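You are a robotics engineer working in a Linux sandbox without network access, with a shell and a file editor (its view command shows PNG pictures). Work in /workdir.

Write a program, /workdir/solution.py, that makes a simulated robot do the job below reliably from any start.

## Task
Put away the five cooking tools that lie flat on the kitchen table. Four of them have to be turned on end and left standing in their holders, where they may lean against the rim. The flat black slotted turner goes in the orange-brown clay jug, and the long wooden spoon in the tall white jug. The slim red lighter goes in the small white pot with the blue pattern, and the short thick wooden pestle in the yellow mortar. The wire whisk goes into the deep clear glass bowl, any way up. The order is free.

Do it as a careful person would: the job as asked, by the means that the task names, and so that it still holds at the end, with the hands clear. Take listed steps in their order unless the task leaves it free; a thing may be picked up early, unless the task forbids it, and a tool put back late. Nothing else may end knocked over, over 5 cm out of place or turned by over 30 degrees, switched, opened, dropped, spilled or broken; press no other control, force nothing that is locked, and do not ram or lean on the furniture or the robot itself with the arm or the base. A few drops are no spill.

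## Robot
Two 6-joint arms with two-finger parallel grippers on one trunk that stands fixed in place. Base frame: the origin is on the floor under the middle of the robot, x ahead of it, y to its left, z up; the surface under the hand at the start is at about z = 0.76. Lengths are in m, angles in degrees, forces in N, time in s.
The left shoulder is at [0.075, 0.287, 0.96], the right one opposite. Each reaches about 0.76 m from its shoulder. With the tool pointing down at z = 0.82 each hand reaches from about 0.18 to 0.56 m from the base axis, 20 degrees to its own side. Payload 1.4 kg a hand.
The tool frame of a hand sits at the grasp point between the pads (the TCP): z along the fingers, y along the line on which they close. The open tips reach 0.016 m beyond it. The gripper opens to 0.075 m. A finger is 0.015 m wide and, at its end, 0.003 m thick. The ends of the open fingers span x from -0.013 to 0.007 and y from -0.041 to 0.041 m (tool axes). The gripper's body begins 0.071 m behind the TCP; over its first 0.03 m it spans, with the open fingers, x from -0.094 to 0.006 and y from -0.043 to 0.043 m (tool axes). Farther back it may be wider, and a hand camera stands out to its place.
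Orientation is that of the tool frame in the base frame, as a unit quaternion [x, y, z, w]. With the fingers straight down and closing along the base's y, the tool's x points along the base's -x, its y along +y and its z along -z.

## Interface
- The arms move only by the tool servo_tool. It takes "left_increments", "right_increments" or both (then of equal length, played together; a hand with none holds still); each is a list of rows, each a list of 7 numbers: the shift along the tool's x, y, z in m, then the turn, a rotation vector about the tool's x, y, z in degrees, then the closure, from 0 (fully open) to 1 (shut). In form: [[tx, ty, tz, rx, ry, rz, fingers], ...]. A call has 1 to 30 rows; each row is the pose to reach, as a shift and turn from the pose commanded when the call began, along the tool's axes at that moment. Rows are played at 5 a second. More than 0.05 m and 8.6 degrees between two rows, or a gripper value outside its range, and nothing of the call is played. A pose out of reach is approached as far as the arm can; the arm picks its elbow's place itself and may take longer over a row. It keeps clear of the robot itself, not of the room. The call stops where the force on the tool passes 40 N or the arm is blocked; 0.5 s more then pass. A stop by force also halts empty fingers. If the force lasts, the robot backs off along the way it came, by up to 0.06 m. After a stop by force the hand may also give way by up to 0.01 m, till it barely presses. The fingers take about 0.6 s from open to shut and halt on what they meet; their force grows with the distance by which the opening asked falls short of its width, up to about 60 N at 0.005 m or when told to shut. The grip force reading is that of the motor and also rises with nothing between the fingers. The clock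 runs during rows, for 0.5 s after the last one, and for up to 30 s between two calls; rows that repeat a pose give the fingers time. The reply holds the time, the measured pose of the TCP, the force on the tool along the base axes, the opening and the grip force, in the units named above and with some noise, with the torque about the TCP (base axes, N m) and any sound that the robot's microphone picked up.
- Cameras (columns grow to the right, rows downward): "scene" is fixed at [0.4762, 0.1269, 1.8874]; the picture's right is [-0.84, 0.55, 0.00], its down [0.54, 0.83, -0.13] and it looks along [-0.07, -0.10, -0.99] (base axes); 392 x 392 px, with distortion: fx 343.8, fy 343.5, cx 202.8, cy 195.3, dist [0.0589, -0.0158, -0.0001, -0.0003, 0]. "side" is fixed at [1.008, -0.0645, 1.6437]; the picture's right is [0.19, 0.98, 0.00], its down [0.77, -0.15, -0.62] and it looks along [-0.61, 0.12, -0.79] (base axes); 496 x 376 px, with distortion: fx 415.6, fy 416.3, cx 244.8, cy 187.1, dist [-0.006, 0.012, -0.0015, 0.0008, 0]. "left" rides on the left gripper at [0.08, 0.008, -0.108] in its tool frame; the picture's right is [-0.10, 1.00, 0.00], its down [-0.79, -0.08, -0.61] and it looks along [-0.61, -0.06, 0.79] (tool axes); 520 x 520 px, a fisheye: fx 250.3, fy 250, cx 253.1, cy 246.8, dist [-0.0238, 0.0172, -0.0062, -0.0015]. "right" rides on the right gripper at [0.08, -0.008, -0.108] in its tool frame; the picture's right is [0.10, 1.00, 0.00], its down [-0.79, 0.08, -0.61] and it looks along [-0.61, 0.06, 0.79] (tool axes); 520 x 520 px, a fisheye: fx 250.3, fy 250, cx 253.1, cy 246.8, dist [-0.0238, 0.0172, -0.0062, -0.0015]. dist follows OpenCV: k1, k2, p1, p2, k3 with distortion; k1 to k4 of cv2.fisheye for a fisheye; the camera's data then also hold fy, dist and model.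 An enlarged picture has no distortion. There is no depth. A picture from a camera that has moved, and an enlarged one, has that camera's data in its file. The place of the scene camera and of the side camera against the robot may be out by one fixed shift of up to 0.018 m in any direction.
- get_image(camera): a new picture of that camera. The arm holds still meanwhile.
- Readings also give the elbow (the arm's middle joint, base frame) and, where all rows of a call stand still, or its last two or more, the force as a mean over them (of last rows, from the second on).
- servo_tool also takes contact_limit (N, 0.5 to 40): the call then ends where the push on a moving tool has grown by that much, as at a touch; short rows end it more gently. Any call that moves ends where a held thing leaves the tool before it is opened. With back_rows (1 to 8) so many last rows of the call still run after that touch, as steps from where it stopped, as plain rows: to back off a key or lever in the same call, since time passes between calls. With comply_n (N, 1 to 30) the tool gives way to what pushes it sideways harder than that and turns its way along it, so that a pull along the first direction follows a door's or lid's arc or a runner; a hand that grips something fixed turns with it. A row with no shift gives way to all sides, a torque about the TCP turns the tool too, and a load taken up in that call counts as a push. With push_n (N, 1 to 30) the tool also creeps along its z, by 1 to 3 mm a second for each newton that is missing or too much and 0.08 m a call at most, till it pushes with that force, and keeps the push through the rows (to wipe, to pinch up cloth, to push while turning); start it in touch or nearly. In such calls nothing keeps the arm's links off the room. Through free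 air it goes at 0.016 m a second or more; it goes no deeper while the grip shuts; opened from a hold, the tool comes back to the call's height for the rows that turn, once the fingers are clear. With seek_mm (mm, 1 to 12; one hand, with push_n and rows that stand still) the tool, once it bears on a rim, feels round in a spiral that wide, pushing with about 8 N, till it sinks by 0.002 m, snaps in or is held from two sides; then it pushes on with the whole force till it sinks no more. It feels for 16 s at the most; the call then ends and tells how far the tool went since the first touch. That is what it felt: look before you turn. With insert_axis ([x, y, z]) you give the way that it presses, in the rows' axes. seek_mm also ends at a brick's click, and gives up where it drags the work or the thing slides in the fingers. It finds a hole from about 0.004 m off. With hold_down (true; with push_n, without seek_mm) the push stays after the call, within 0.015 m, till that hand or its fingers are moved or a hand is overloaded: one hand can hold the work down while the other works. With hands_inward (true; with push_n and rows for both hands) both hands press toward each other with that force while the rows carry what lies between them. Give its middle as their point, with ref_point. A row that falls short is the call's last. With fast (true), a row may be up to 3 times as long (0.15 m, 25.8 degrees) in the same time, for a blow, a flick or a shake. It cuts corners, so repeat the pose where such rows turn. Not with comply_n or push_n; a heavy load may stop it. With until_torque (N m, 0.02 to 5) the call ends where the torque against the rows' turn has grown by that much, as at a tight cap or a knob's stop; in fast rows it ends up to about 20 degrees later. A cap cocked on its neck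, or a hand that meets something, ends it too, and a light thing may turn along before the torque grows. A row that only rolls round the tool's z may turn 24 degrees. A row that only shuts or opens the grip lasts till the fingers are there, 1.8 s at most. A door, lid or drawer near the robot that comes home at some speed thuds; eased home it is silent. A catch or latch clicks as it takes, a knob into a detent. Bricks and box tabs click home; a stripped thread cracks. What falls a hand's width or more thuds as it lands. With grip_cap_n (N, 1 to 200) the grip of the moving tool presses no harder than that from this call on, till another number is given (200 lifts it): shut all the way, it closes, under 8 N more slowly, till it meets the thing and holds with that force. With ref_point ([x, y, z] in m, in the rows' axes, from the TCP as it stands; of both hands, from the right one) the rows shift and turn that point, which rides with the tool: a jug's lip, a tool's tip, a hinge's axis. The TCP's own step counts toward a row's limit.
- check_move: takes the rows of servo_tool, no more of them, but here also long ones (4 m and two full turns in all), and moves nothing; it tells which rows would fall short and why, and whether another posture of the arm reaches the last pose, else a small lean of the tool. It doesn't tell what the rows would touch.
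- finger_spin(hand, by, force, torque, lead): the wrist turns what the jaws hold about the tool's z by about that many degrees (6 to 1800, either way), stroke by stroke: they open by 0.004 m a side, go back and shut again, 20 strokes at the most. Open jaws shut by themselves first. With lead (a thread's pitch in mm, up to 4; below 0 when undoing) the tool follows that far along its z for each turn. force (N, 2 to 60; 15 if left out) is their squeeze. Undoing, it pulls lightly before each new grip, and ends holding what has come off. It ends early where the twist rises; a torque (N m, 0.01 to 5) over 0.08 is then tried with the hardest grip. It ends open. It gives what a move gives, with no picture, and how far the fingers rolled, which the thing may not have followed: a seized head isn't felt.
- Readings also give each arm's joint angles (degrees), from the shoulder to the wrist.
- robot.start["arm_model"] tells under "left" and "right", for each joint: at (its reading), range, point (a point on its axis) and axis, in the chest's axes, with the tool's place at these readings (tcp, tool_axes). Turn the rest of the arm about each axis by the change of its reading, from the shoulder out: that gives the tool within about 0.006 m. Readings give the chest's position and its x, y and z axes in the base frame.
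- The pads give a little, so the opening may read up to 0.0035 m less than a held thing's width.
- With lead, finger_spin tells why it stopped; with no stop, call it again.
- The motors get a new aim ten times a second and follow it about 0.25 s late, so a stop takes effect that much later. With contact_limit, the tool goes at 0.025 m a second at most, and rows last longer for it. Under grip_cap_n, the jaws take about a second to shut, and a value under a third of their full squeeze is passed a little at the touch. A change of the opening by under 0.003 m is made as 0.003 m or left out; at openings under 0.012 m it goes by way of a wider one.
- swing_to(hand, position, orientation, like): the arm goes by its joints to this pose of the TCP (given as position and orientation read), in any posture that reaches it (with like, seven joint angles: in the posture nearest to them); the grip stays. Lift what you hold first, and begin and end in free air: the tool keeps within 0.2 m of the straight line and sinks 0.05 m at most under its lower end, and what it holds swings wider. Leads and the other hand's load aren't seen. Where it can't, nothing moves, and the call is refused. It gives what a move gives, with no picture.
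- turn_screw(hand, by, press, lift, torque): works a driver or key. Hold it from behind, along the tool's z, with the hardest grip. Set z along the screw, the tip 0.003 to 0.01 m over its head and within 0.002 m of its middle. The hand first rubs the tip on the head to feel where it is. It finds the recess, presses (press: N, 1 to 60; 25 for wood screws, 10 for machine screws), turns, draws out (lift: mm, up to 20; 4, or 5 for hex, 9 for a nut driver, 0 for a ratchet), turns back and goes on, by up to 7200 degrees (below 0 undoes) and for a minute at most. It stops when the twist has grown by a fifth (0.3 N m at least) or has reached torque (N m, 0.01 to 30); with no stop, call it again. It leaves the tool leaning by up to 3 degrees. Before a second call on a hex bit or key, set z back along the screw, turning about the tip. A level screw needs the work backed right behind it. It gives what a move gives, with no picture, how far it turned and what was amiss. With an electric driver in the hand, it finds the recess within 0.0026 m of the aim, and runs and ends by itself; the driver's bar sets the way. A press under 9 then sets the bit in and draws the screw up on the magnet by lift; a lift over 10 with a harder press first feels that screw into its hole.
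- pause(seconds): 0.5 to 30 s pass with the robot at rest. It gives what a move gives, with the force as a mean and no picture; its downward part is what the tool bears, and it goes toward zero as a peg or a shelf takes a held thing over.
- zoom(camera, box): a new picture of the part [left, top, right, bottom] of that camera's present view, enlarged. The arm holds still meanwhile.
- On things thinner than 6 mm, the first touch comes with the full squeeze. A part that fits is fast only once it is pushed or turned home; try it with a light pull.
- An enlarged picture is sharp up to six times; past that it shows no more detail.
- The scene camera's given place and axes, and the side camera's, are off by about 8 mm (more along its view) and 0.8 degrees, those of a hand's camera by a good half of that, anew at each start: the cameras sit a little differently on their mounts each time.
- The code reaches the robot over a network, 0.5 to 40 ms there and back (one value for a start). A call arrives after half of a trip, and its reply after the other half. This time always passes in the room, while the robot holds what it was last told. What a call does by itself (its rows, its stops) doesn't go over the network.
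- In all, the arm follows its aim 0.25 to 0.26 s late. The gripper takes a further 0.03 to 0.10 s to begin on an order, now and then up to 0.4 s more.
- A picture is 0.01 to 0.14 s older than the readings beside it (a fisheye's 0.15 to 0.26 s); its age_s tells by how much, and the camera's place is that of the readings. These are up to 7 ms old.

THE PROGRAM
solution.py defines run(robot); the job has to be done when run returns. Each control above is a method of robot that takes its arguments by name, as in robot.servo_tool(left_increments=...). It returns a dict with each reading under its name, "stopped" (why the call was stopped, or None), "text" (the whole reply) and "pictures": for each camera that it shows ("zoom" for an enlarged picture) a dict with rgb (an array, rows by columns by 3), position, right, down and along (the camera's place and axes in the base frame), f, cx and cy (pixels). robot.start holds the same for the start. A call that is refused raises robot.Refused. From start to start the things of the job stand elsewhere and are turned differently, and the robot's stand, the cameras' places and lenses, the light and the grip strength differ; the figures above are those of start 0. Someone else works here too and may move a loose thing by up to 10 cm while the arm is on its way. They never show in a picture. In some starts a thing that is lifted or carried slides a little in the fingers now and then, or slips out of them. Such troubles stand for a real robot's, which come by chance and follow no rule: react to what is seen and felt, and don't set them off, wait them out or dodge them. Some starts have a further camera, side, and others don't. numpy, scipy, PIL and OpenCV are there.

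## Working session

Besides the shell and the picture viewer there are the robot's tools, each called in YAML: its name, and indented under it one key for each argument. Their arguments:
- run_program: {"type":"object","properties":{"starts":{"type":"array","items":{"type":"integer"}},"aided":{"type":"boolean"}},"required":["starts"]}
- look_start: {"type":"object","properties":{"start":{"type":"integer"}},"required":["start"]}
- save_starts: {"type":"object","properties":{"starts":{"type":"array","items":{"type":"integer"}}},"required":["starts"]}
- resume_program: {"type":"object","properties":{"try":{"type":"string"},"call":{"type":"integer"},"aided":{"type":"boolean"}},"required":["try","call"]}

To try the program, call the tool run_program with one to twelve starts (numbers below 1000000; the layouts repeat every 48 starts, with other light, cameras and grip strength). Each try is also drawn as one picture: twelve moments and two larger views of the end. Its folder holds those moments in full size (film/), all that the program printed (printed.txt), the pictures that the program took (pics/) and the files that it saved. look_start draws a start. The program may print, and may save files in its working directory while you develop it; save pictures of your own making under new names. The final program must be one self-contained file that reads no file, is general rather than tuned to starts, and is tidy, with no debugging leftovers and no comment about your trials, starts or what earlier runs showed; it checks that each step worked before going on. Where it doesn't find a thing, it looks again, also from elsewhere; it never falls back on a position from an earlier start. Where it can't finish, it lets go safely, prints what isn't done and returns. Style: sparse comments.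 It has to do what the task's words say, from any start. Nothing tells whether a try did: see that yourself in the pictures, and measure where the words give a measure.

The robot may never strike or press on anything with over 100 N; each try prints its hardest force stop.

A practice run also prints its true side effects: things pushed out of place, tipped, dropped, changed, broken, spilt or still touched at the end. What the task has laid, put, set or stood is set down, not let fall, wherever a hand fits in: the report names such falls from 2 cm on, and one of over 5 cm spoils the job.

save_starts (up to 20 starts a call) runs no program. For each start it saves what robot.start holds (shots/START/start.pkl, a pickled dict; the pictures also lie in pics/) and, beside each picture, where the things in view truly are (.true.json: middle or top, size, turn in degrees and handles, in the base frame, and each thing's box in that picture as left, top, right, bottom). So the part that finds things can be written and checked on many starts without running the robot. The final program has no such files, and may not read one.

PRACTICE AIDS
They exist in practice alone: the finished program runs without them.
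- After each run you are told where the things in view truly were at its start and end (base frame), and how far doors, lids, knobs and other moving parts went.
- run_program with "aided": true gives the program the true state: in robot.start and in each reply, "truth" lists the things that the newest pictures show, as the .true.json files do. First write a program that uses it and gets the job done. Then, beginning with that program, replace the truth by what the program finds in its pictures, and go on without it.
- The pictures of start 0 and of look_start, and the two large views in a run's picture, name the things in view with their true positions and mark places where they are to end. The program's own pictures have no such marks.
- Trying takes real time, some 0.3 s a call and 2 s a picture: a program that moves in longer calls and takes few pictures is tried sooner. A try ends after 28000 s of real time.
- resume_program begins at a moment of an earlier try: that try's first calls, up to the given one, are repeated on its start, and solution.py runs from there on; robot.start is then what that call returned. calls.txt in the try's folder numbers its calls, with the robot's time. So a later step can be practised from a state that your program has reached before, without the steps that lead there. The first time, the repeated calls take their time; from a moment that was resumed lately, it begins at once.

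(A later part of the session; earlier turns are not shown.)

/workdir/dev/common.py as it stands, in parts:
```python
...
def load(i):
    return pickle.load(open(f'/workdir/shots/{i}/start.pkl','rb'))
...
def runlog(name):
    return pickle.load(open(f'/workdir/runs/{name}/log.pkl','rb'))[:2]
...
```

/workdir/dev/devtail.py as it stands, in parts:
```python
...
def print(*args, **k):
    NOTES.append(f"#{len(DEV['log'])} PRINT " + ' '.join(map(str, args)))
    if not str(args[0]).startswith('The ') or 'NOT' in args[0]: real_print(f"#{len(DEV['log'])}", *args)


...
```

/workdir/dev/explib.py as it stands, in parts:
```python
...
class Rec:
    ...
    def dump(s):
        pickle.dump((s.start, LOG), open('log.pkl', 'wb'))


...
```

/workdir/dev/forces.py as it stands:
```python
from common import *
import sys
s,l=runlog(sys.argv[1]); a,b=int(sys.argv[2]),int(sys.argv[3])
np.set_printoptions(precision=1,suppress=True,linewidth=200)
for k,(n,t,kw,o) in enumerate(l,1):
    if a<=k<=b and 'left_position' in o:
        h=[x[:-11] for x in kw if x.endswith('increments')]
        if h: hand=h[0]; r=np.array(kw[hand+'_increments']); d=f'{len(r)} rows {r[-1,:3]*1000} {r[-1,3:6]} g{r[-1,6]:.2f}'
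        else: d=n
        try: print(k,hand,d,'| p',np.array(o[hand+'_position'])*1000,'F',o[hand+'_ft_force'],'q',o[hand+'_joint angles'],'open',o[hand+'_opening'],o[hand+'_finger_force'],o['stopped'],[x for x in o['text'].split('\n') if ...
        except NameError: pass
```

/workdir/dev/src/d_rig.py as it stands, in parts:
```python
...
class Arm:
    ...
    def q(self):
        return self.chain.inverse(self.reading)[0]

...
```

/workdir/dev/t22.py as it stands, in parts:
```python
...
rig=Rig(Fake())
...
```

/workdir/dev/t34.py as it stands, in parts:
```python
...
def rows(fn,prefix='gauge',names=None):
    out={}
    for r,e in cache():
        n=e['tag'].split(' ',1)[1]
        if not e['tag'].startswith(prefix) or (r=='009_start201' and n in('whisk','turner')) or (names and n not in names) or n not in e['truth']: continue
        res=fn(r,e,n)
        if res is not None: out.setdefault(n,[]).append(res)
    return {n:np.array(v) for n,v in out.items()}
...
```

run_program:
  starts: [249,252,253,257,260,280,282,285]
  aided: true

```text
start 249: the program ran to its end; ended at 456 s after 372 calls; force stops 0; side effects: none; picture: runs/010_start249/film.png
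truly, at the start (base frame, m): pestle middle [0.579, -0.184, 0.783], turned 9.0 degrees; mortar top [0.701, -0.249, 0.774], turned -83.0 degrees; turner middle [0.43, 0.18, 0.77], turned -90.0 degrees; clay jug top [0.685, 0.082, 0.765], turned -2.0 degrees; wooden spoon middle [0.458, -0.21, 0.77], turned 5.0 degrees; milk jug top [0.7, -0.056, 0.765], turned -18.0 degrees; lighter middle [0.595, 0.017, 0.766], turned 0.0 degrees; lighter pot top [0.494, -0.055, 0.765], turned 151.0 degrees; whisk middle [0.53, 0.25, 0.787], turned -90.0 degrees; glass bowl middle [0.691, 0.369, 0.796], turned 105.0 degrees; blue and white pot middle [0.494, -0.055, 0.808], turned 151.0 degrees
truly, at the end (base frame, m): pestle middle [0.741, -0.276, 0.858], turned 115.0 degrees; mortar top [0.701, -0.249, 0.774], turned -83.0 degrees; turner middle [0.718, 0.113, 0.908], turned 54.0 degrees; clay jug top [0.685, 0.082, 0.765], turned -2.0 degrees; wooden spoon middle [0.7, -0.029, 0.903], turned 92.0 degrees; milk jug top [0.7, -0.056, 0.765], turned -18.0 degrees; lighter middle [0.514, -0.055, 0.829], turned 88.0 degrees; lighter pot top [0.494, -0.055, 0.765], turned 151.0 degrees; whisk middle [0.74, 0.311, 0.845], turned -44.0 degrees; glass bowl middle [0.69, 0.367, 0.796], turned 102.0 degrees
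#142 Trying again: something is in the way of the left arm

start 252: the program ran to its end; ended at 587 s after 465 calls; force stops 0; side effects: none; picture: runs/010_start252/film.png
truly, at the start (base frame, m): pestle middle [0.466, -0.302, 0.783], turned -84.0 degrees; mortar top [0.646, -0.26, 0.774], turned -88.0 degrees; turner middle [0.43, 0.18, 0.77], turned -90.0 degrees; clay jug top [0.71, 0.09, 0.765], turned -90.0 degrees; wooden spoon middle [0.453, -0.18, 0.77], turned -91.0 degrees; milk jug top [0.751, -0.11, 0.765], turned 32.0 degrees; lighter middle [0.595, 0.017, 0.766], turned 0.0 degrees; lighter pot top [0.592, -0.112, 0.765], turned -75.0 degrees; whisk middle [0.54, 0.125, 0.787], turned 91.0 degrees; glass bowl middle [0.7, 0.27, 0.796], turned -90.0 degrees; blue and white pot middle [0.592, -0.112, 0.808], turned -75.0 degrees
truly, at the end (base frame, m): pestle middle [0.623, -0.219, 0.855], turned -164.0 degrees; mortar top [0.646, -0.26, 0.774], turned -88.0 degrees; turner middle [0.755, 0.09, 0.908], turned -1.0 degrees; wooden spoon middle [0.773, -0.125, 0.903], turned -28.0 degrees; milk jug top [0.751, -0.11, 0.765], turned 32.0 degrees; lighter middle [0.576, -0.114, 0.828], turned -89.0 degrees; lighter pot top [0.592, -0.112, 0.765], turned -76.0 degrees; whisk middle [0.743, 0.333, 0.844], turned 46.0 degrees; glass bowl middle [0.7, 0.27, 0.796], turned -90.0 degrees
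#141 Trying again: the pestle has been moved
#190 Trying again: the whisk can't be brought into the bowl as it is held
#267 Trying again: no grip on the whisk is free
#433 Trying again: no grip on the whisk is free
#441 Trying again: no grip on the whisk is free
#449 Trying again: no grip on the whisk is free
#457 Trying again: no grip on the whisk is free
#465 The whisk is NOT seen in the bowl.

start 253: the program ran to its end; ended at 444 s after 383 calls; force stops 0; side effects: none; picture: runs/010_start253/film.png
truly, at the start (base frame, m): pestle middle [0.416, -0.352, 0.783], turned -84.0 degrees; mortar top [0.685, -0.304, 0.774], turned 178.0 degrees; turner middle [0.363, 0.16, 0.77], turned -99.0 degrees; clay jug top [0.647, 0.011, 0.765], turned -159.0 degrees; wooden spoon middle [0.403, -0.23, 0.77], turned -91.0 degrees; milk jug top [0.658, -0.16, 0.765], turned 3.0 degrees; lighter middle [0.545, -0.033, 0.766], turned 0.0 degrees; lighter pot top [0.501, -0.254, 0.765], turned 133.0 degrees; whisk middle [0.48, 0.2, 0.787], turned -90.0 degrees; glass bowl middle [0.722, 0.315, 0.796], turned -172.0 degrees; blue and white pot middle [0.501, -0.254, 0.808], turned 133.0 degrees; clay jug middle [0.653, -0.004, 0.843], turned -159.0 degrees
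truly, at the end (base frame, m): pestle middle [0.645, -0.279, 0.855], turned 175.0 degrees; mortar top [0.685, -0.304, 0.774], turned 178.0 degrees; turner middle [0.692, 0.008, 0.908], turned -1.0 degrees; wooden spoon middle [0.685, -0.159, 0.903], turned 6.0 degrees; milk jug top [0.658, -0.16, 0.765], turned 3.0 degrees; lighter middle [0.508, -0.235, 0.829], turned 171.0 degrees; lighter pot top [0.501, -0.254, 0.765], turned 133.0 degrees; whisk middle [0.741, 0.237, 0.842], turned -95.0 degrees; glass bowl middle [0.722, 0.315, 0.796], turned -172.0 degrees
#130 Trying again: no grip on the pestle is free
#138 Trying again: no grip on the pestle is free
#351 Trying again: no grip on the pestle is free
#359 Trying again: no grip on the pestle is free
#367 Trying again: no grip on the pestle is free
#375 Trying again: no grip on the pestle is free
#383 The pestle is NOT seen in the mortar.

start 257: the program ran to its end; ended at 605 s after 435 calls; force stops 0; side effects: none; picture: runs/010_start257/film.png
truly, at the start (base frame, m): pestle middle [0.366, -0.302, 0.783], turned -84.0 degrees; mortar top [0.597, -0.25, 0.774], turned 1.0 degrees; turner middle [0.322, 0.156, 0.77], turned 83.0 degrees; clay jug top [0.58, 0.055, 0.765], turned -87.0 degrees; wooden spoon middle [0.353, -0.18, 0.77], turned -91.0 degrees; milk jug top [0.615, -0.092, 0.765], turned 162.0 degrees; lighter middle [0.495, 0.017, 0.766], turned 0.0 degrees; lighter pot top [0.452, -0.197, 0.765], turned 35.0 degrees; whisk middle [0.43, 0.25, 0.787], turned -90.0 degrees; glass bowl middle [0.576, 0.271, 0.796], turned 82.0 degrees; clay jug middle [0.596, 0.056, 0.843], turned -87.0 degrees; mug middle [0.57, -0.542, 0.806], turned -130.0 degrees; blue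 and white pot middle [0.452, -0.197, 0.808], turned 35.0 degrees; water glass middle [0.59, -0.4, 0.808], turned -90.0 degrees; milk jug middle [0.603, -0.088, 0.835], turned 162.0 degrees
truly, at the end (base frame, m): pestle middle [0.56, -0.279, 0.854], turned -160.0 degrees; mortar top [0.597, -0.25, 0.774], turned 1.0 degrees; turner middle [0.625, 0.053, 0.908], turned -2.0 degrees; wooden spoon middle [0.641, -0.091, 0.904], turned 0.0 degrees; milk jug top [0.615, -0.092, 0.765], turned 162.0 degrees; lighter middle [0.472, -0.205, 0.831], turned 48.0 degrees; lighter pot top [0.452, -0.197, 0.765], turned 35.0 degrees; whisk middle [0.577, 0.347, 0.844], turned 85.0 degrees; glass bowl middle [0.576, 0.271, 0.796], turned 82.0 degrees
#142 Trying again: the fingers missed the pestle
#179 Trying again: the whisk has been moved

start 260: the program ran to its end; ended at 644 s after 503 calls; force stops 0; side effects: none; picture: runs/010_start260/film.png
truly, at the start (base frame, m): pestle middle [0.416, -0.252, 0.783], turned -84.0 degrees; mortar top [0.761, -0.218, 0.774], turned 78.0 degrees; turner middle [0.38, 0.23, 0.77], turned -90.0 degrees; clay jug top [0.668, 0.137, 0.765], turned 13.0 degrees; wooden spoon middle [0.403, -0.13, 0.77], turned -91.0 degrees; milk jug top [0.653, -0.047, 0.765], turned 71.0 degrees; lighter middle [0.545, 0.067, 0.766], turned 0.0 degrees; lighter pot top [0.501, -0.088, 0.765], turned 49.0 degrees; whisk middle [0.495, 0.307, 0.787], turned 102.0 degrees; glass bowl middle [0.744, 0.404, 0.796], turned -87.0 degrees; blue and white pot middle [0.501, -0.088, 0.808], turned 49.0 degrees; clay jug middle [0.664, 0.152, 0.843], turned 13.0 degrees; mug middle [0.62, -0.492, 0.806], turned -130.0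 degrees; water glass middle [0.64, -0.35, 0.808], turned -90.0 degrees
truly, at the end (base frame, m): pestle middle [0.77, -0.265, 0.858], turned 82.0 degrees; mortar top [0.761, -0.218, 0.774], turned 78.0 degrees; turner middle [0.713, 0.134, 0.908], turned 1.0 degrees; wooden spoon middle [0.673, -0.065, 0.903], turned -50.0 degrees; milk jug top [0.653, -0.047, 0.765], turned 71.0 degrees; lighter middle [0.517, -0.1, 0.829], turned -129.0 degrees; lighter pot top [0.501, -0.088, 0.765], turned 49.0 degrees; whisk middle [0.739, 0.484, 0.834], turned 91.0 degrees; glass bowl middle [0.744, 0.405, 0.796], turned -86.0 degrees
#178 Trying again: the pestle has been moved
#215 Trying again: the whisk has been moved
#471 Trying again: no grip on the pestle is free
#479 Trying again: no grip on the pestle is free
#487 Trying again: no grip on the pestle is free
#495 Trying again: no grip on the pestle is free
#503 The pestle is NOT seen in the mortar.

start 280: the program ran to its end; ended at 494 s after 373 calls; force stops 0; side effects: none; picture: runs/010_start280/film.png
truly, at the start (base frame, m): pestle middle [0.466, -0.352, 0.783], turned -84.0 degrees; mortar top [0.67, -0.321, 0.774], turned -85.0 degrees; turner middle [0.43, 0.13, 0.77], turned -90.0 degrees; clay jug top [0.681, 0.015, 0.765], turned -92.0 degrees; wooden spoon middle [0.453, -0.23, 0.77], turned -91.0 degrees; milk jug top [0.778, -0.176, 0.765], turned -174.0 degrees; lighter middle [0.595, -0.033, 0.766], turned 0.0 degrees; lighter pot top [0.534, -0.193, 0.765], turned 0.0 degrees; whisk middle [0.531, 0.149, 0.787], turned -90.0 degrees; glass bowl middle [0.738, 0.321, 0.796], turned -11.0 degrees
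truly, at the end (base frame, m): pestle middle [0.637, -0.348, 0.849], turned -159.0 degrees; mortar top [0.67, -0.321, 0.774], turned -85.0 degrees; turner middle [0.71, -0.02, 0.908], turned -47.0 degrees; clay jug top [0.681, 0.015, 0.765], turned -92.0 degrees; wooden spoon middle [0.798, -0.159, 0.903], turned 41.0 degrees; milk jug top [0.778, -0.176, 0.765], turned -174.0 degrees; lighter middle [0.544, -0.177, 0.829], turned 168.0 degrees; lighter pot top [0.534, -0.193, 0.765], turned 0.0 degrees; whisk middle [0.762, 0.397, 0.844], turned 90.0 degrees; glass bowl middle [0.738, 0.321, 0.796], turned -11.0 degrees
#128 Trying again: no grip on the pestle is free
#136 Trying again: no grip on the pestle is free

start 282: the program ran to its end; ended at 1008 s after 777 calls; force stops 0; side effects: none; picture: runs/010_start282/film.png
truly, at the start (base frame, m): pestle middle [0.416, -0.302, 0.783], turned -84.0 degrees; mortar top [0.722, -0.259, 0.774], turned -83.0 degrees; turner middle [0.386, 0.219, 0.77], turned -85.0 degrees; clay jug top [0.628, 0.063, 0.765], turned -88.0 degrees; wooden spoon middle [0.403, -0.18, 0.77], turned -91.0 degrees; milk jug top [0.67, -0.07, 0.765], turned -90.0 degrees; lighter middle [0.545, 0.017, 0.766], turned 0.0 degrees; lighter pot top [0.497, -0.149, 0.765], turned 87.0 degrees; whisk middle [0.522, 0.259, 0.787], turned 90.0 degrees; glass bowl middle [0.751, 0.378, 0.796], turned -81.0 degrees; clay jug middle [0.644, 0.063, 0.843], turned -88.0 degrees; blue and white pot middle [0.497, -0.149, 0.808], turned 87.0 degrees; mug middle [0.62, -0.542, 0.806], turned -130.0 degrees; water glass middle [0.64, -0.4, 0.808], turned -90.0 degrees
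truly, at the end (base frame, m): pestle middle [0.706, -0.215, 0.855], turned -175.0 degrees; mortar top [0.722, -0.259, 0.774], turned -83.0 degrees; turner middle [0.661, 0.032, 0.908], turned -42.0 degrees; clay jug top [0.628, 0.063, 0.765], turned -88.0 degrees; wooden spoon middle [0.696, -0.07, 0.904], turned 2.0 degrees; lighter middle [0.506, -0.166, 0.828], turned 10.0 degrees; lighter pot top [0.497, -0.149, 0.765], turned 88.0 degrees; whisk middle [0.556, 0.249, 0.787], turned 1.0 degrees; glass bowl middle [0.751, 0.378, 0.796], turned -81.0 degrees
#160 Trying again: the fingers missed the pestle
#209 Trying again: the whisk can't be brought into the bowl as it is held
#253 Trying again: the whisk can't be brought into the bowl as it is held
#297 Trying again: the whisk can't be brought into the bowl as it is held
#343 Trying again: the left arm stopped: stopped in row 8 (left hand): the held thing left the tool; the commanded pose is now the measured one
#619 Trying again: the whisk can't be brought into the bowl as it is held
#663 Trying again: the whisk can't be brought into the bowl as it is held
#707 Trying again: the whisk can't be brought into the bowl as it is held
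#751 Trying again: the whisk can't be brought into the bowl as it is held
#777 The whisk is NOT seen in the bowl.

start 285: the program ran to its end; ended at 406 s after 360 calls; force stops 0; side effects: none; picture: runs/010_start285/film.png
truly, at the start (base frame, m): pestle middle [0.416, -0.352, 0.783], turned -84.0 degrees; mortar top [0.732, -0.318, 0.774], turned 88.0 degrees; turner middle [0.354, 0.155, 0.77], turned -98.0 degrees; clay jug top [0.681, 0.056, 0.765], turned 101.0 degrees; wooden spoon middle [0.403, -0.23, 0.77], turned -91.0 degrees; milk jug top [0.646, -0.152, 0.765], turned 6.0 degrees; lighter middle [0.545, -0.033, 0.766], turned 0.0 degrees; lighter pot top [0.489, -0.254, 0.765], turned 160.0 degrees; whisk middle [0.469, 0.172, 0.787], turned 94.0 degrees; glass bowl middle [0.647, 0.294, 0.796], turned -81.0 degrees; blue and white pot middle [0.489, -0.254, 0.808], turned 160.0 degrees
truly, at the end (base frame, m): pestle middle [0.693, -0.291, 0.857], turned 171.0 degrees; mortar top [0.732, -0.318, 0.774], turned 88.0 degrees; turner middle [0.716, 0.026, 0.907], turned -41.0 degrees; clay jug top [0.681, 0.056, 0.765], turned 101.0 degrees; wooden spoon middle [0.673, -0.149, 0.903], turned 2.0 degrees; milk jug top [0.646, -0.152, 0.765], turned 6.0 degrees; lighter middle [0.509, -0.263, 0.83], turned 52.0 degrees; lighter pot top [0.489, -0.254, 0.765], turned 160.0 degrees; whisk middle [0.639, 0.368, 0.844], turned 91.0 degrees; glass bowl middle [0.647, 0.294, 0.796], turned -81.0 degrees
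#107 Trying again: no grip on the pestle is free
#115 Trying again: no grip on the pestle is free
#328 Trying again: no grip on the pestle is free
#336 Trying again: no grip on the pestle is free
#344 Trying again: no grip on the pestle is free
#352 Trying again: no grip on the pestle is free
#360 The pestle is NOT seen in the mortar.
```

```bash
cd /workdir/runs; for r in 253 260 280 285; do echo == $r; grep "pestle" 010_start$r/notes.txt | grep "left\|standing\|search\|plan" | tail -n +2 | head -7 | cut -c1-210; done; echo; grep whisk 010_start252/notes.txt | grep -v review | cut -c1-210
```

```text
== 253
#58 c61 plan pestle 2.541 right [ 0.145 -0.349  0.14   1.     2.   ] 0
#99 c68 left 0.217 [pestle mid [ 0.639 -0.267  0.849] x [-0.475  0.251  0.844] err [-6 12 -6] true yaw 175.0 tilt 33]
#108 c72 standing 0.316 [pestle mid [ 0.638 -0.267  0.847] x [-0.477  0.253  0.842] err [-7 12 -8] true yaw 175.0 tilt 33]
#108 c72 search pestle (2.030 1.830 1.616 0.146 -0.085 -0.280 1.300) [pestle mid [ 0.874 -0.058  0.78 ] x [-1.     0.027 -0.016] err [229 221 -75] true yaw 175.0 tilt 33]
#130 c79 plan pestle inf None None None
#138 c79 plan pestle inf None None None
#351 c140 plan pestle inf None None None
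== 260
#58 c63 plan pestle 5.058 right [ 0.055 -0.175 -0.14   1.     3.   ] None
#101 c73 standing 0.081 [pestle mid [ 0.79  -0.179  0.843] x [0.443 0.303 0.844] err [291 127  67] true yaw -30.0 tilt 92]
#101 c73 search pestle (2.805 1.973 1.917 1.809 1.144 0.012 0.579) [pestle mid [ 0.503 -0.301  0.776] x [-0.497 -0.867  0.002] err [4 5 0] true yaw -30.0 tilt 92]
#123 c80 plan pestle 0.085 right [ 0.13  -0.175  0.    -1.     0.   ] 0
#163 c86 left 0.424 [pestle mid [ 0.772 -0.262  0.854] x [ 0.003 -0.46   0.888] err [ 2  3 -4] true yaw 82.0 tilt 27]
#172 c91 standing 0.411 [pestle mid [ 0.772 -0.261  0.855] x [ 0.005 -0.458  0.889] err [ 2  4 -3] true yaw 82.0 tilt 27]
#172 c91 search pestle (1.342 1.242 0.947 0.844 0.818 0.650 1.300) [pestle mid [ 0.431 -0.06   0.781] x [-0.104  0.994 -0.03 ] err [-339  205  -77] true yaw 82.0 tilt 27]
== 280
#58 c62 plan pestle 3.061 right [ 0.145 -0.524 -0.14   1.     2.   ] 0
#97 c70 left 0.207 [pestle mid [ 0.629 -0.331  0.857] x [-0.476 -0.165  0.864] err [3 7 0] true yaw 169.0 tilt 30]
#106 c75 standing 0.410 [pestle mid [ 0.626 -0.331  0.852] x [-0.466 -0.17   0.868] err [ 0  7 -5] true yaw 169.0 tilt 30]
#106 c75 search pestle (1.567 1.044 0.908 0.593 0.575 0.568 1.300) [pestle mid [ 0.871 -0.205  0.776] x [-0.478  0.878  0.012] err [245 133 -81] true yaw 169.0 tilt 30]
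#128 c81 plan pestle inf None None None
#136 c82 plan pestle inf None None None
#320 c141 standing 0.351 [pestle mid [ 0.638 -0.34   0.845] x [-0.396 -0.545  0.738] err [ 1  8 -4] true yaw -159.0 tilt 42]
== 285
#58 c56 plan pestle 3.690 right [ 0.145 -0.524 -0.14   1.     2.   ] 0
#98 c63 left 0.194 [pestle mid [ 0.677 -0.297  0.857] x [-0.398  0.264  0.879] err [-16  -6   0] true yaw 171.0 tilt 28]
#107 c67 standing 0.210 [pestle mid [ 0.677 -0.297  0.856] x [-0.403  0.261  0.877] err [-16  -6  -1] true yaw 171.0 tilt 28]
#107 c67 search pestle (1.504 1.344 1.109 0.962 0.748 0.321 1.300) [pestle mid [ 0.887 -0.075  0.776] x [-0.979 -0.206 -0.003] err [194 216 -81] true yaw 171.0 tilt 28]
#107 c68 plan pestle inf None None None
#115 c68 plan pestle inf None None None
#328 c128 plan pestle inf None None None

#10 c6 search whisk (1.757 1.749 1.261 1.188 1.179 1.058) [whisk mid [0.542 0.12  0.78 ] x [-0.038  0.999  0.   ] err [ 2 -5 -7] true yaw 91.0 tilt 0]
#50 c44 search whisk (1.914 1.808 1.332 1.313 1.258 0.992) [whisk mid [0.542 0.123 0.78 ] x [-0.032  0.999 -0.006] err [ 2 -2 -7] true yaw 91.0 tilt 0]
#50 c63 survey morta=0.437 clay =0.509 white=0.513 pot=0.505 bowl=0.431 turne=0.603 light=0.539 whisk=0.385 spoon=0.493 pestl=0.327 ([-0.061  0.942 -2.139  0.885 -0.295 -0.956] [-1.198  1.205 -1.62   1.684 -2.4
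#172 c100 plan whisk 4.440 left [ 0.09  -0.175 -0.279 -1.     1.   ] 0
#178 c102 track whisk 0.296 (0.377 0.319 0.199) [whisk mid [0.545 0.123 0.78 ] x [-0.053  0.999 -0.007] err [ 5 -2 -7] true yaw 91.0 tilt 0]
#190 c103 gauge 0.387 (0.387 228) [ 0.2  0.8  2.3 -1.  -4.1  3. ] [whisk mid [0.539 0.125 0.824] x [-0.088  0.996 -0.021] err [ 3 -2 -4] true yaw 95.0 tilt 6]
#190 PRINT Trying again: the whisk can't be brought into the bowl as it is held
#196 c104 gauge 0.376 (0.375 209) [ 2.6 -0.6 -2.7  3.   3.5 -3. ] [whisk mid [0.535 0.233 0.85 ] x [-0.053 -0.998  0.031] err [ 4  0 -6] true yaw -91.0 tilt 22]
#208 c106 track whisk 0.282 (0.275) [whisk mid [0.538 0.241 0.781] x [ 0.038 -0.999  0.003] err [ 1  0 -6] true yaw -88.0 tilt 0]
#217 c110 standing 0.029 [whisk mid [0.66  0.341 0.851] x [-0.75   0.585  0.309] err [123 100  64] true yaw -88.0 tilt 0]
#217 c110 search whisk (2.192 1.782 1.445 1.283 1.148 0.905 0.210) [whisk mid [0.537 0.241 0.78 ] x [ 0.034 -0.999 -0.001] err [ 0  0 -7] true yaw -88.0 tilt 0]
#217 c111 plan whisk 2.610 left [ 0.09   0.175  0.    -1.     1.   ] 0
#223 c113 track whisk 0.372 (0.356) [whisk mid [0.538 0.24  0.78 ] x [ 0.033 -0.999  0.001] err [ 1 -1 -7] true yaw -88.0 tilt 0]
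#235 c113 gauge 0.461 (0.452 218) [ 0.171 -0.206 -0.29  -0.416  0.011  0.009] [whisk mid [0.533 0.24  0.822] x [ 0.03 -1.   -0.  ] err [ 0 -1 -5] true yaw -88.0 tilt 1]
#240 c115 gauge 0.343 (0.324 254) [-2.781 -0.546  0.01   0.778  0.414 -0.648] [whisk mid [0.74  0.326 0.948] x [0.587 0.629 0.509] err [ 8 -2 -2] true yaw 47.0 tilt 45]
#247 c115 gauge 0.434 (0.412 258) [-3.7 -0.4  0.4 -0.   0.4 -0.1] [whisk mid [0.753 0.326 0.882] x [0.623 0.644 0.444] err [ 7 -2 -4] true yaw 45.0 tilt 37]
#258 c117 left 0.366 [whisk mid [0.752 0.328 0.846] x [0.586 0.667 0.46 ] err [ 9 -5  2] true yaw 46.0 tilt 44]
#267 c121 standing 0.454 [whisk mid [0.751 0.332 0.834] x [0.567 0.736 0.37 ] err [  8  -1 -10] true yaw 46.0 tilt 44]
#267 c121 search whisk (1.718 1.067 0.985 0.908 0.852 0.844 1.300) [whisk mid [0.778 0.373 0.78 ] x [0.625 0.781 0.   ] err [ 35  40 -64] true yaw 46.0 tilt 44]
#267 c122 plan whisk inf None None None
#267 PRINT Trying again: no grip on the whisk is free
#433 c169 plan whisk inf None None None
#433 PRINT Trying again: no grip on the whisk is free
#441 c170 plan whisk inf None None None
#441 PRINT Trying again: no grip on the whisk is free
#449 c171 plan whisk inf None None None
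#449 PRINT Trying again: no grip on the whisk is free
#457 c172 plan whisk inf None None None
#457 PRINT Trying again: no grip on the whisk is free
#465 PRINT The whisk is NOT seen in the bowl.
```

```bash
cd /workdir/runs; show(){ awk -v a=$2 -v b=$3 '{n=substr($1,2)+0} n>=a && n<=b' 010_start$1/notes.txt | grep -v "vessel\|route" | cut -c1-${4:-190}; echo; }; show 249 110 145; show 257 100 180; 
```

```text
#111 c75 bias left [-0.2 -0.4 -0.2 -0.8 -2.7  3.3]
#113 c76 track whisk 0.302 (0.313 0.217 0.208) [whisk mid [0.539 0.242 0.781] x [-0.004 -1.     0.003] err [ 9 -8 -6] true yaw -90.0 tilt 0]
#114 c76 descend 0.832 [-1.379  0.638 -2.735]
#115 c76 descend 0.797 [ 1.2 -2.2  3.3]
#117 c77 bias left [-0.1 -0.2 -0.2 -1.3 -2.9  3.4]
#118 c77 descend 0.785 [-0.162 -0.996 -1.277]
#119 c77 descend 0.777 [ 1.907 -0.292  1.23 ]
#120 c77 shut 0.021 0.019
#123 c77 bias left [-0.1 -0.2 -0.1 -3.7 -2.5  4.4]
#125 c77 gauge 0.424 (0.442 223) [-1.6 -2.  -0.5 -3.2 -0.1  0.9] [whisk mid [0.535 0.243 0.827] x [-0.014 -0.999  0.036] err [ 9 -7 -3] true yaw -91.0 tilt 2]
#125 c77 placing 3.899 [-0.043  0.895  0.445] [0.    0.899 0.438]
#129 c78 bias left [-0.3  0.1  0.4 -0.1  7.2 -0.9]
#131 c78 track bowl 0.281 (0.264 0.093 0.080) [bowl mid [0.701 0.363 0.83 ] x [ 0.999 -0.052 -0.   ]]
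#131 c78 gauge 0.368 (0.360 221) [-0.513  1.259  0.953 -1.164  1.355 -0.66 ] [whisk mid [0.677 0.438 0.936] x [-0.035  0.906  0.421] err [16 -3 -3] true yaw 92.0 tilt 42]
#131 c78 placing 3.996 [-0.043  0.895  0.445] [0.    0.899 0.438]
#133 c78 descend 0.900 [0.903 0.273 2.564]
#134 c78 descend 0.865 [-3.6  0.5 -9.7]
#136 c78 bias left [-0.4  0.1  0.4  1.4  8.6  1. ]
#138 c79 gauge 0.244 (0.252 252) [-1.3 -1.4 -0.2  1.7 -0.2  3.3] [whisk mid [0.691 0.439 0.862] x [0.006 0.889 0.459] err [  8  -7 -22] true yaw 90.0 tilt 39]
#139 c79 descend 0.849 [-2.4  0.2  8.2]
#140 c79 descend 0.837 [ 5.3  0.5 21.3]
#142 PRINT Trying again: something is in the way of the left arm
#142 c79 lay 3.888
#145 c80 bias left [ 0.1 -0.1 -0.1  0.8  3.7 -0.4]

#107 c69 review morta=0.437 clay =0.521 white=0.471 pot=0.542 bowl=0.369 turne=0.552 light=0.591 whisk=0.420 spoon=0.248 pestl=0.273
#107 c73 standing 0.452 [pestle mid [ 0.561 -0.266  0.848] x [-0.371 -0.421  0.828] err [ 1 13 -6] true yaw -160.0 tilt 34]
#107 c73 search pestle (1.842 1.330 1.171 1.117 1.024 0.395 1.300) [pestle mid [ 0.374 -0.241  0.778] x [-0.206 -0.978 -0.02 ] err [-186   38  -76] true yaw -160.0 tilt 34]
#129 c79 search spoon (2.516 2.243 1.909 1.729 1.601 1.591) [spoon mid [ 0.357 -0.174  0.768] x [-0.033 -0.999 -0.002] err [1 6 0] true yaw -93.0 tilt 13]
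#129 c80 plan pestle 6.471 right [ 0.13  -0.175 -0.279 -1.     0.   ] 0
#133 c80 bias right [ 0.  -0.2 -0.1 -3.1 -3.5  1.5]
#135 c82 track pestle 0.157 (0.148 0.127 0.095) [pestle mid [ 0.374 -0.241  0.779] x [-0.202 -0.977 -0.071] err [-186   38  -75] true yaw -160.0 tilt 34]
#136 c82 descend 0.838 [-3.2  1.7 -2. ]
#137 c82 descend 0.803 [6.5 1.3 1.9]
#138 c82 descend 0.791 [-0.177  1.365  0.005]
#139 c82 descend 0.783 [1.709 0.973 1.338]
#140 c82 shut 0.023 0.000
#142 PRINT Trying again: the fingers missed the pestle
#151 c82 review morta=0.377 clay =0.523 white=0.472 pot=0.514 bowl=0.366 turne=0.553 light=0.592 whisk=0.420 spoon=0.087 pestl=0.008
#173 c88 search spoon (2.236 1.747 1.651 1.601 1.458 1.323) [spoon mid [ 0.334 -0.163  0.769] x [-0.271 -0.963 -0.007] err [0 6 1] true yaw -107.0 tilt 13]
#173 c96 standing 0.328 [pestle mid [ 0.562 -0.263  0.853] x [-0.356 -0.408  0.841] err [ 2 16 -1] true yaw -160.0 tilt 34]
#173 c96 search pestle (1.151 0.815 0.810 0.686 0.658 0.504 1.300) [pestle mid [ 0.562 -0.263  0.853] x [-0.356 -0.408  0.841] err [ 2 16 -1] true yaw -160.0 tilt 34]
#173 c97 plan whisk 1.454 left [ 0.105  0.175  0.279 -1.     0.   ] 0
#177 c97 bias left [-0.314 -0.112 -0.084 -0.669 -0.882 -1.304]
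#179 c99 track whisk -0.012 (0.372 0.147 0.135) [whisk mid [0.433 0.258 0.78 ] x [ 0.041 -0.999 -0.004] err [-35 -79  -7] true yaw -90.0 tilt 0]
#179 PRINT Trying again: the whisk has been moved
```

```bash
cd /workdir/runs; grep "whisk\|placing" 010_start282/notes.txt | grep -v "review\|standing\|survey" | cut -c1-200 | sed -n '3,40p'
```

```text
#74 c64 placing 1.941 [-0.265 -0.265  0.927] [-0.265 -0.265  0.927]
#79 c66 placing 12.440 [-0.401  0.259  0.879] [-0.265  0.265  0.927]
#85 c67 placing 11.859 [-0.265 -0.265  0.927] [-0.265 -0.265  0.927]
#91 c68 placing 11.888 [-0.401  0.259  0.879] [-0.265  0.265  0.927]
#97 c70 placing 0.959 [-0.401  0.259  0.879] [-0.265  0.265  0.927]
#191 c100 plan whisk 8.568 left [ 0.09   0.175  0.    -1.     1.   ] 0
#197 c102 track whisk 0.423 (0.412 0.281 0.191) [whisk mid [0.533 0.252 0.78 ] x [-0.008  1.    -0.   ] err [11 -7 -7] true yaw 90.0 tilt 0]
#209 c103 gauge 0.385 (0.365 200) [-3.2  1.   0.4  1.2  1.2 -1.7] [whisk mid [0.527 0.253 0.822] x [-0.008  1.    -0.01 ] err [11 -7 -8] true yaw 90.0 tilt 3]
#209 c103 placing inf [0.899 0.    0.438] [0.899 0.    0.438]
#209 PRINT Trying again: the whisk can't be brought into the bowl as it is held
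#214 c105 gauge 0.328 (0.354 219) [ 0.983 -0.209 -0.905  1.326 -0.997  0.86 ] [whisk mid [0.591 0.242 0.853] x [ 0.862 -0.506  0.01 ] err [11 -8 -5] true yaw -30.0 tilt 8]
#226 c107 track whisk 0.224 (0.221 0.180 0.156) [whisk mid [0.59  0.241 0.78 ] x [ 0.873 -0.488  0.004] err [ 8 -7 -7] true yaw -30.0 tilt 0]
#235 c111 search whisk (1.970 1.596 1.529 1.096 0.903 0.890 0.688) [whisk mid [0.591 0.238 0.781] x [ 0.882 -0.471 -0.   ] err [  9 -10  -6] true yaw -30.0 tilt 0]
#235 c112 plan whisk 8.750 left [ 0.09   0.349 -0.279 -1.     1.   ] 0
#241 c114 track whisk 0.300 (0.295 0.153 0.121) [whisk mid [0.593 0.24  0.781] x [ 0.874 -0.486 -0.004] err [11 -8 -6] true yaw -30.0 tilt 0]
#253 c115 gauge 0.386 (0.417 261) [ 1.605 -1.457 -1.412 -2.055 -0.371 -1.701] [whisk mid [0.584 0.242 0.817] x [ 0.862 -0.507 -0.011] err [ 9 -7 -6] true yaw -29.0 tilt 3]
#253 c115 placing inf [0.899 0.    0.438] [0.899 0.    0.438]
#253 PRINT Trying again: the whisk can't be brought into the bowl as it is held
#258 c117 gauge 0.391 (0.395 251) [ 2.168 -0.494  0.769 -2.305 -1.046  0.878] [whisk mid [0.621 0.238 0.853] x [ 0.999 -0.004  0.035] err [11 -8 -6] true yaw 1.0 tilt 5]
#270 c118 track whisk 0.372 (0.370 0.185 0.181) [whisk mid [0.627 0.241 0.781] x [1.    0.022 0.008] err [12 -9 -6] true yaw 1.0 tilt 0]
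#279 c123 search whisk (2.381 1.225 1.129 1.069 1.059 0.827 0.779) [whisk mid [0.627 0.241 0.781] x [ 1.     0.027 -0.004] err [12 -9 -6] true yaw 1.0 tilt 0]
#279 c124 plan whisk 10.516 left [ 0.09   0.175 -0.279 -1.     1.   ] 0
#285 c126 track whisk 0.336 (0.338 0.225 0.152) [whisk mid [0.626 0.24  0.78 ] x [ 1.     0.008 -0.005] err [ 11 -10  -7] true yaw 1.0 tilt 0]
#297 c127 gauge 0.330 (0.411 264) [ 5.9  0.2  0.1 -4.4 -0.   3.2] [whisk mid [0.63  0.239 0.829] x [ 0.999  0.021 -0.033] err [18 -8 -6] true yaw 2.0 tilt 2]
#297 c127 placing inf [0.899 0.    0.438] [0.899 0.    0.438]
#297 PRINT Trying again: the whisk can't be brought into the bowl as it is held
#302 c128 gauge 0.253 (0.296 255) [-1.1  2.9 -0.3  1.4 -0.3 -4.4] [whisk mid [0.583 0.207 0.842] x [ 0.999 -0.034 -0.028] err [ 19 -15   5] true yaw 1.0 tilt 13]
#314 c130 track whisk 0.288 (0.288 0.190 0.156) [whisk mid [0.599 0.214 0.781] x [0.999 0.049 0.003] err [  8 -10  -6] true yaw 3.0 tilt 0]
#323 c134 search whisk (2.291 1.537 1.235 1.100 1.068 0.719 0.802) [whisk mid [0.602 0.216 0.78 ] x [ 0.999  0.049 -0.   ] err [11 -8 -7] true yaw 3.0 tilt 0]
#461 c201 placing 0.699 [-0.    -0.191  0.982] [-0.    -0.191  0.982]
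#467 c203 placing 0.696 [-0.    -0.191  0.982] [-0.    -0.191  0.982]
#511 c221 placing 0.320 [0.156 0.    0.988] [0.156 0.    0.988]
#517 c222 placing 0.665 [0.156 0.    0.988] [0.156 0.    0.988]
#565 c235 placing 0.381 [ 0.147 -0.147  0.978] [ 0.147 -0.147  0.978]
#571 c236 placing 0.234 [ 0.147 -0.147  0.978] [ 0.147 -0.147  0.978]
#601 c246 plan whisk 8.649 left [ 0.09   0.349 -0.279 -1.     1.   ] 0
#607 c248 track whisk 0.363 (0.336 0.258 0.175) [whisk mid [0.602 0.215 0.78 ] x [0.999 0.035 0.   ] err [11 -9 -7] true yaw 3.0 tilt 0]
#619 c248 gauge 0.367 (0.365 298) [ 1.694 -0.46  -0.815  0.158 -0.204 -0.244] [whisk mid [0.596 0.217 0.82 ] x [ 0.999  0.022 -0.027] err [11 -8 -6] true yaw 3.0 tilt 2]
```

```bash
cd /workdir/dev; grep "plan whisk" ../runs/010_start249/notes.txt; python3 ev.py 010_start249 131 138; python3 forces.py 010_start249 131 142 | cut -c1-170
```

```text
#107 c75 plan whisk 2.069 left [ 0.105  0.175  0.    -1.     0.   ] 0
#167 c87 plan whisk 3.087 left [ 0.105  0.175 -0.14  -1.     0.   ] 0
132 left 1 rows [ 6.9 -3.7 12.1] [-0.2 -1.6  0.5] g1.00 | p [686.3 415.4 900.2] F [-9.5, -0.3, -2.2] q [-6.7, 57.7, 0.0, 47.3, 36.8, 118.6, 75.8] open 0.0192 56.3 None []
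133 left 1 rows [4.6 0.7 4.2] [-0.6 -0.2  0.9] g1.00 | p [689.5 414.2 897.1] F [-9.0, 0.2, -0.8] q [-6.4, 59.0, 0.0, 45.5, 37.3, 118.9, 75.5] open 0.0192 56.0 None []
134 left 3 rows [19.8 13.8 28. ] [-4.4  0.9  2.6] g1.00 | p [691.3 415.1 850.9] F [-6.5, -1.3, -1.3] q [-6.3, 72.9, 0.0, 25.5, 49.9, 119.4, 75.4] open 0.0192 55.7 None []
135 left pause | p [691.4 415.1 838.9] F [12.5, 1.1, -2.5] q [-6.4, 74.9, 0.0, 24.0, 50.1, 119.4, 75.4] open 0.0192 56.1 None []
139 left 2 rows [-2.9 -5.2 -5.3] [ 0.4  1.  -1. ] g1.00 | p [694.4 414.6 855.2] F [4.0, 1.5, -2.0] q [-6.4, 76.9, 0.0, 16.7, 54.6, 118.8, 76.1] open 0.0192 56.3 None []
140 left 2 rows [11.1  7.1 15.5] [-0.5  0.7  0.1] g1.00 | p [702.1 415.  856.3] F [-6.8, -0.9, 0.8] q [-6.5, 76.4, 0.0, 18.3, 51.5, 118.3, 76.1] open 0.0192 55.6 None []
141 left 1 rows [-1.9  8.4 -7.2] [-2.2  0.7  1.3] g1.00 | p [682.5 412.6 831.8] F [4.5, 0.7, -3.3] q [-6.6, 78.2, 0.0, 17.4, 56.5, 118.0, 76.1] open 0.0192 56.0 None []
142 left 4 rows [-32.3 -29.3 -45.3] [ 6.6 -1.7 -3.7] g1.00 | p [693.5 413.1 907.4] F [-11.8, -0.8, -2.5] q [-6.6, 61.4, 0.0, 38.0, 42.9, 117.6, 76.2] open 0.0192 56.2 Non
```

View /workdir/view/c.png

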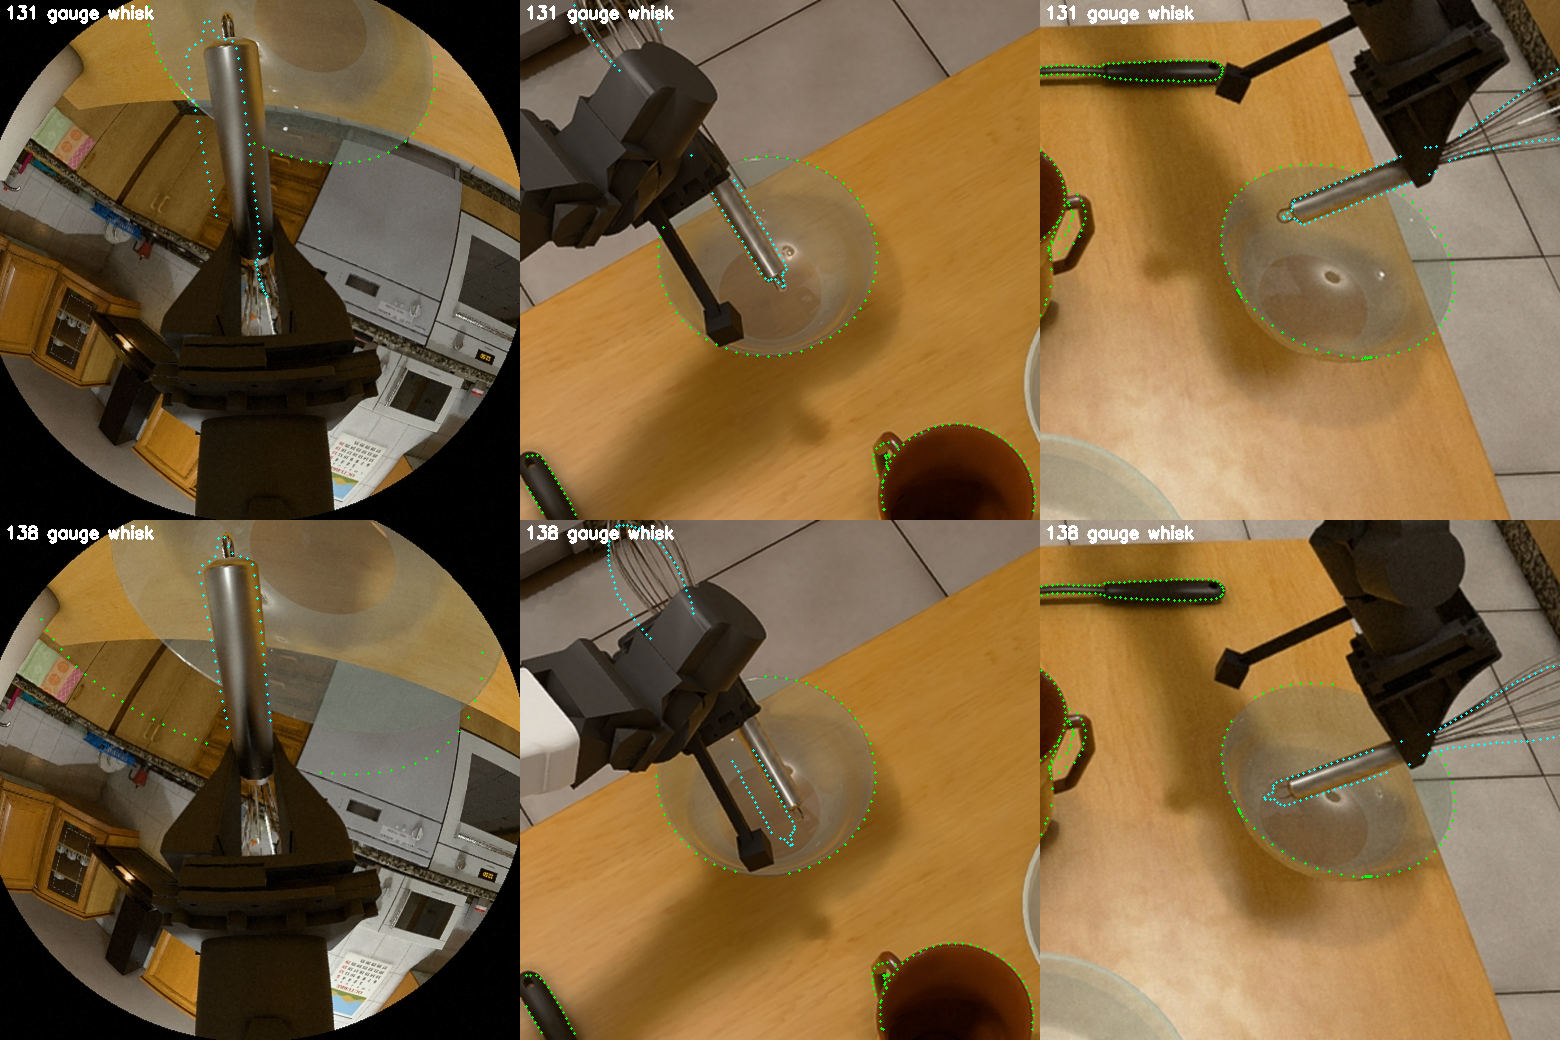

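```bash
cd /workdir/dev; cat > t40.py <<'E'
from common import *
import os
R=[]
for r in sorted(glob.glob('/workdir/runs/0*_start*')):
    if os.path.basename(r)<'009': continue
    f='/tmp/m_'+os.path.basename(r)+'.pkl'
    if not os.path.exists(f):
        s,L=runlog(os.path.basename(r)); pickle.dump([(n,k,{a:b for a,b in o.items() if a not in('pictures','truth','text')}) for n,t,k,o in L],open(f,'wb'))
    L=pickle.load(open(f,'rb'))
    for j,((n,k,o),(n2,k2,o2)) in enumerate(zip(L,L[1:])):
        if n=='servo_tool' and n2=='pause':
            a='left' if 'left_increments' in k else 'right'; rows=np.array(k[a+'_increments'])
            last=rows[-1,:3]-(rows[-2,:3] if len(rows)>1 else 0)
            d=(np.array(o2[a+'_position'])-o[a+'_position'])*1000; q=o[a+'_joint angles']
            R.append((q[3],q[1],np.linalg.norm(d),d[2],np.linalg.norm(last)*1000,len(rows),int(r[-3:]),j,o2['time_s']-o['time_s']))
R=np.array(R); np.set_printoptions(precision=1,suppress=True,linewidth=200)
for lo,hi in ((0,30),(30,45),(45,60),(60,75),(75,90),(90,110),(110,180)):
    w=R[(R[:,0]>=lo)&(R[:,0]<hi)]
    if len(w): print(lo,hi,len(w),np.percentile(w[:,2],(50,75,90,100)))
print(R[np.argsort(-R[:,2])[:14]])
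from t22 import rig
c=rig.arms[0].chain; print(np.degrees(c.crook),c.upper,c.fore,c.link,c.tool,c.limits.tolist())
print([k for k in L[100][2]], [ (n,list(o)) for n,k,o in L if n=='zoom'][0], [ (n,list(o)) for n,k,o in L if n=='get_image'][0])
E
export OMP_NUM_THREADS=1; python3 t40.py
```

```text
0 30 2 [ 9.7 10.8 11.5 12. ]
30 45 21 [0.5 0.7 1.1 7.4]
45 60 74 [0.2 0.4 1.1 4.4]
60 75 165 [0.2 0.4 0.7 1.6]
75 90 271 [0.1 0.3 0.6 2. ]
90 110 220 [0.1 0.3 0.6 1.5]
110 180 76 [0.2 0.4 0.7 1.7]
[[ 25.5  72.9  12.  -12.   12.3   3.  249.  133.    1. ]
 [ 34.7  69.4   7.4  -5.8  15.2   2.  282.  286.    1. ]
 [ 23.3  75.    7.4   5.2  15.    4.  282.  292.    1.1]
 [ 32.5  66.7   4.7  -4.5  18.3  20.  282.  280.    1. ]
 [ 56.5  53.1   4.4  -2.2  12.3  10.  282.  297.    1. ]
 [ 52.7  28.6   2.2  -1.5  13.9   6.  198.  412.    1. ]
 [ 87.1  27.7   2.   -1.8  16.    6.  198.  420.    1. ]
 [ 59.5  42.6   1.9  -0.4  13.4  27.  204.   74.    1.1]
 [144.5   2.7   1.7  -0.2  18.8  23.  198.  396.    1. ]
 [ 47.5  53.8   1.7  -1.5   5.9  18.  198.  266.    1. ]
 [ 68.3  56.6   1.6   0.7  15.3   2.  260.  147.    1. ]
 [ 53.2  55.5   1.6  -1.4  18.5  29.  252.  136.    1.1]
 [ 57.3  38.4   1.5   1.5  14.    1.  282.  566.    1. ]
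 [ 89.3   7.9   1.5   0.5   5.8  15.  201.  249.    1. ]]
13.776201995519873 0.2639741843438483 0.2522161969422265 0.07403447856199319 [ 0.04 -0.    0.17] [[-148.0, 173.0], [-88.0, 118.0], [2.0, 175.0], [-88.0, 88.0], [2.0, 178.0], [-118.0, 118.0]]
['stopped', '2.77 times; it has an f, cx and cy of its own'] ('zoom', ['stopped', '2.71 times; it has an f, cx and cy of its own']) ('get_image', ['stopped', 'taken'])
```

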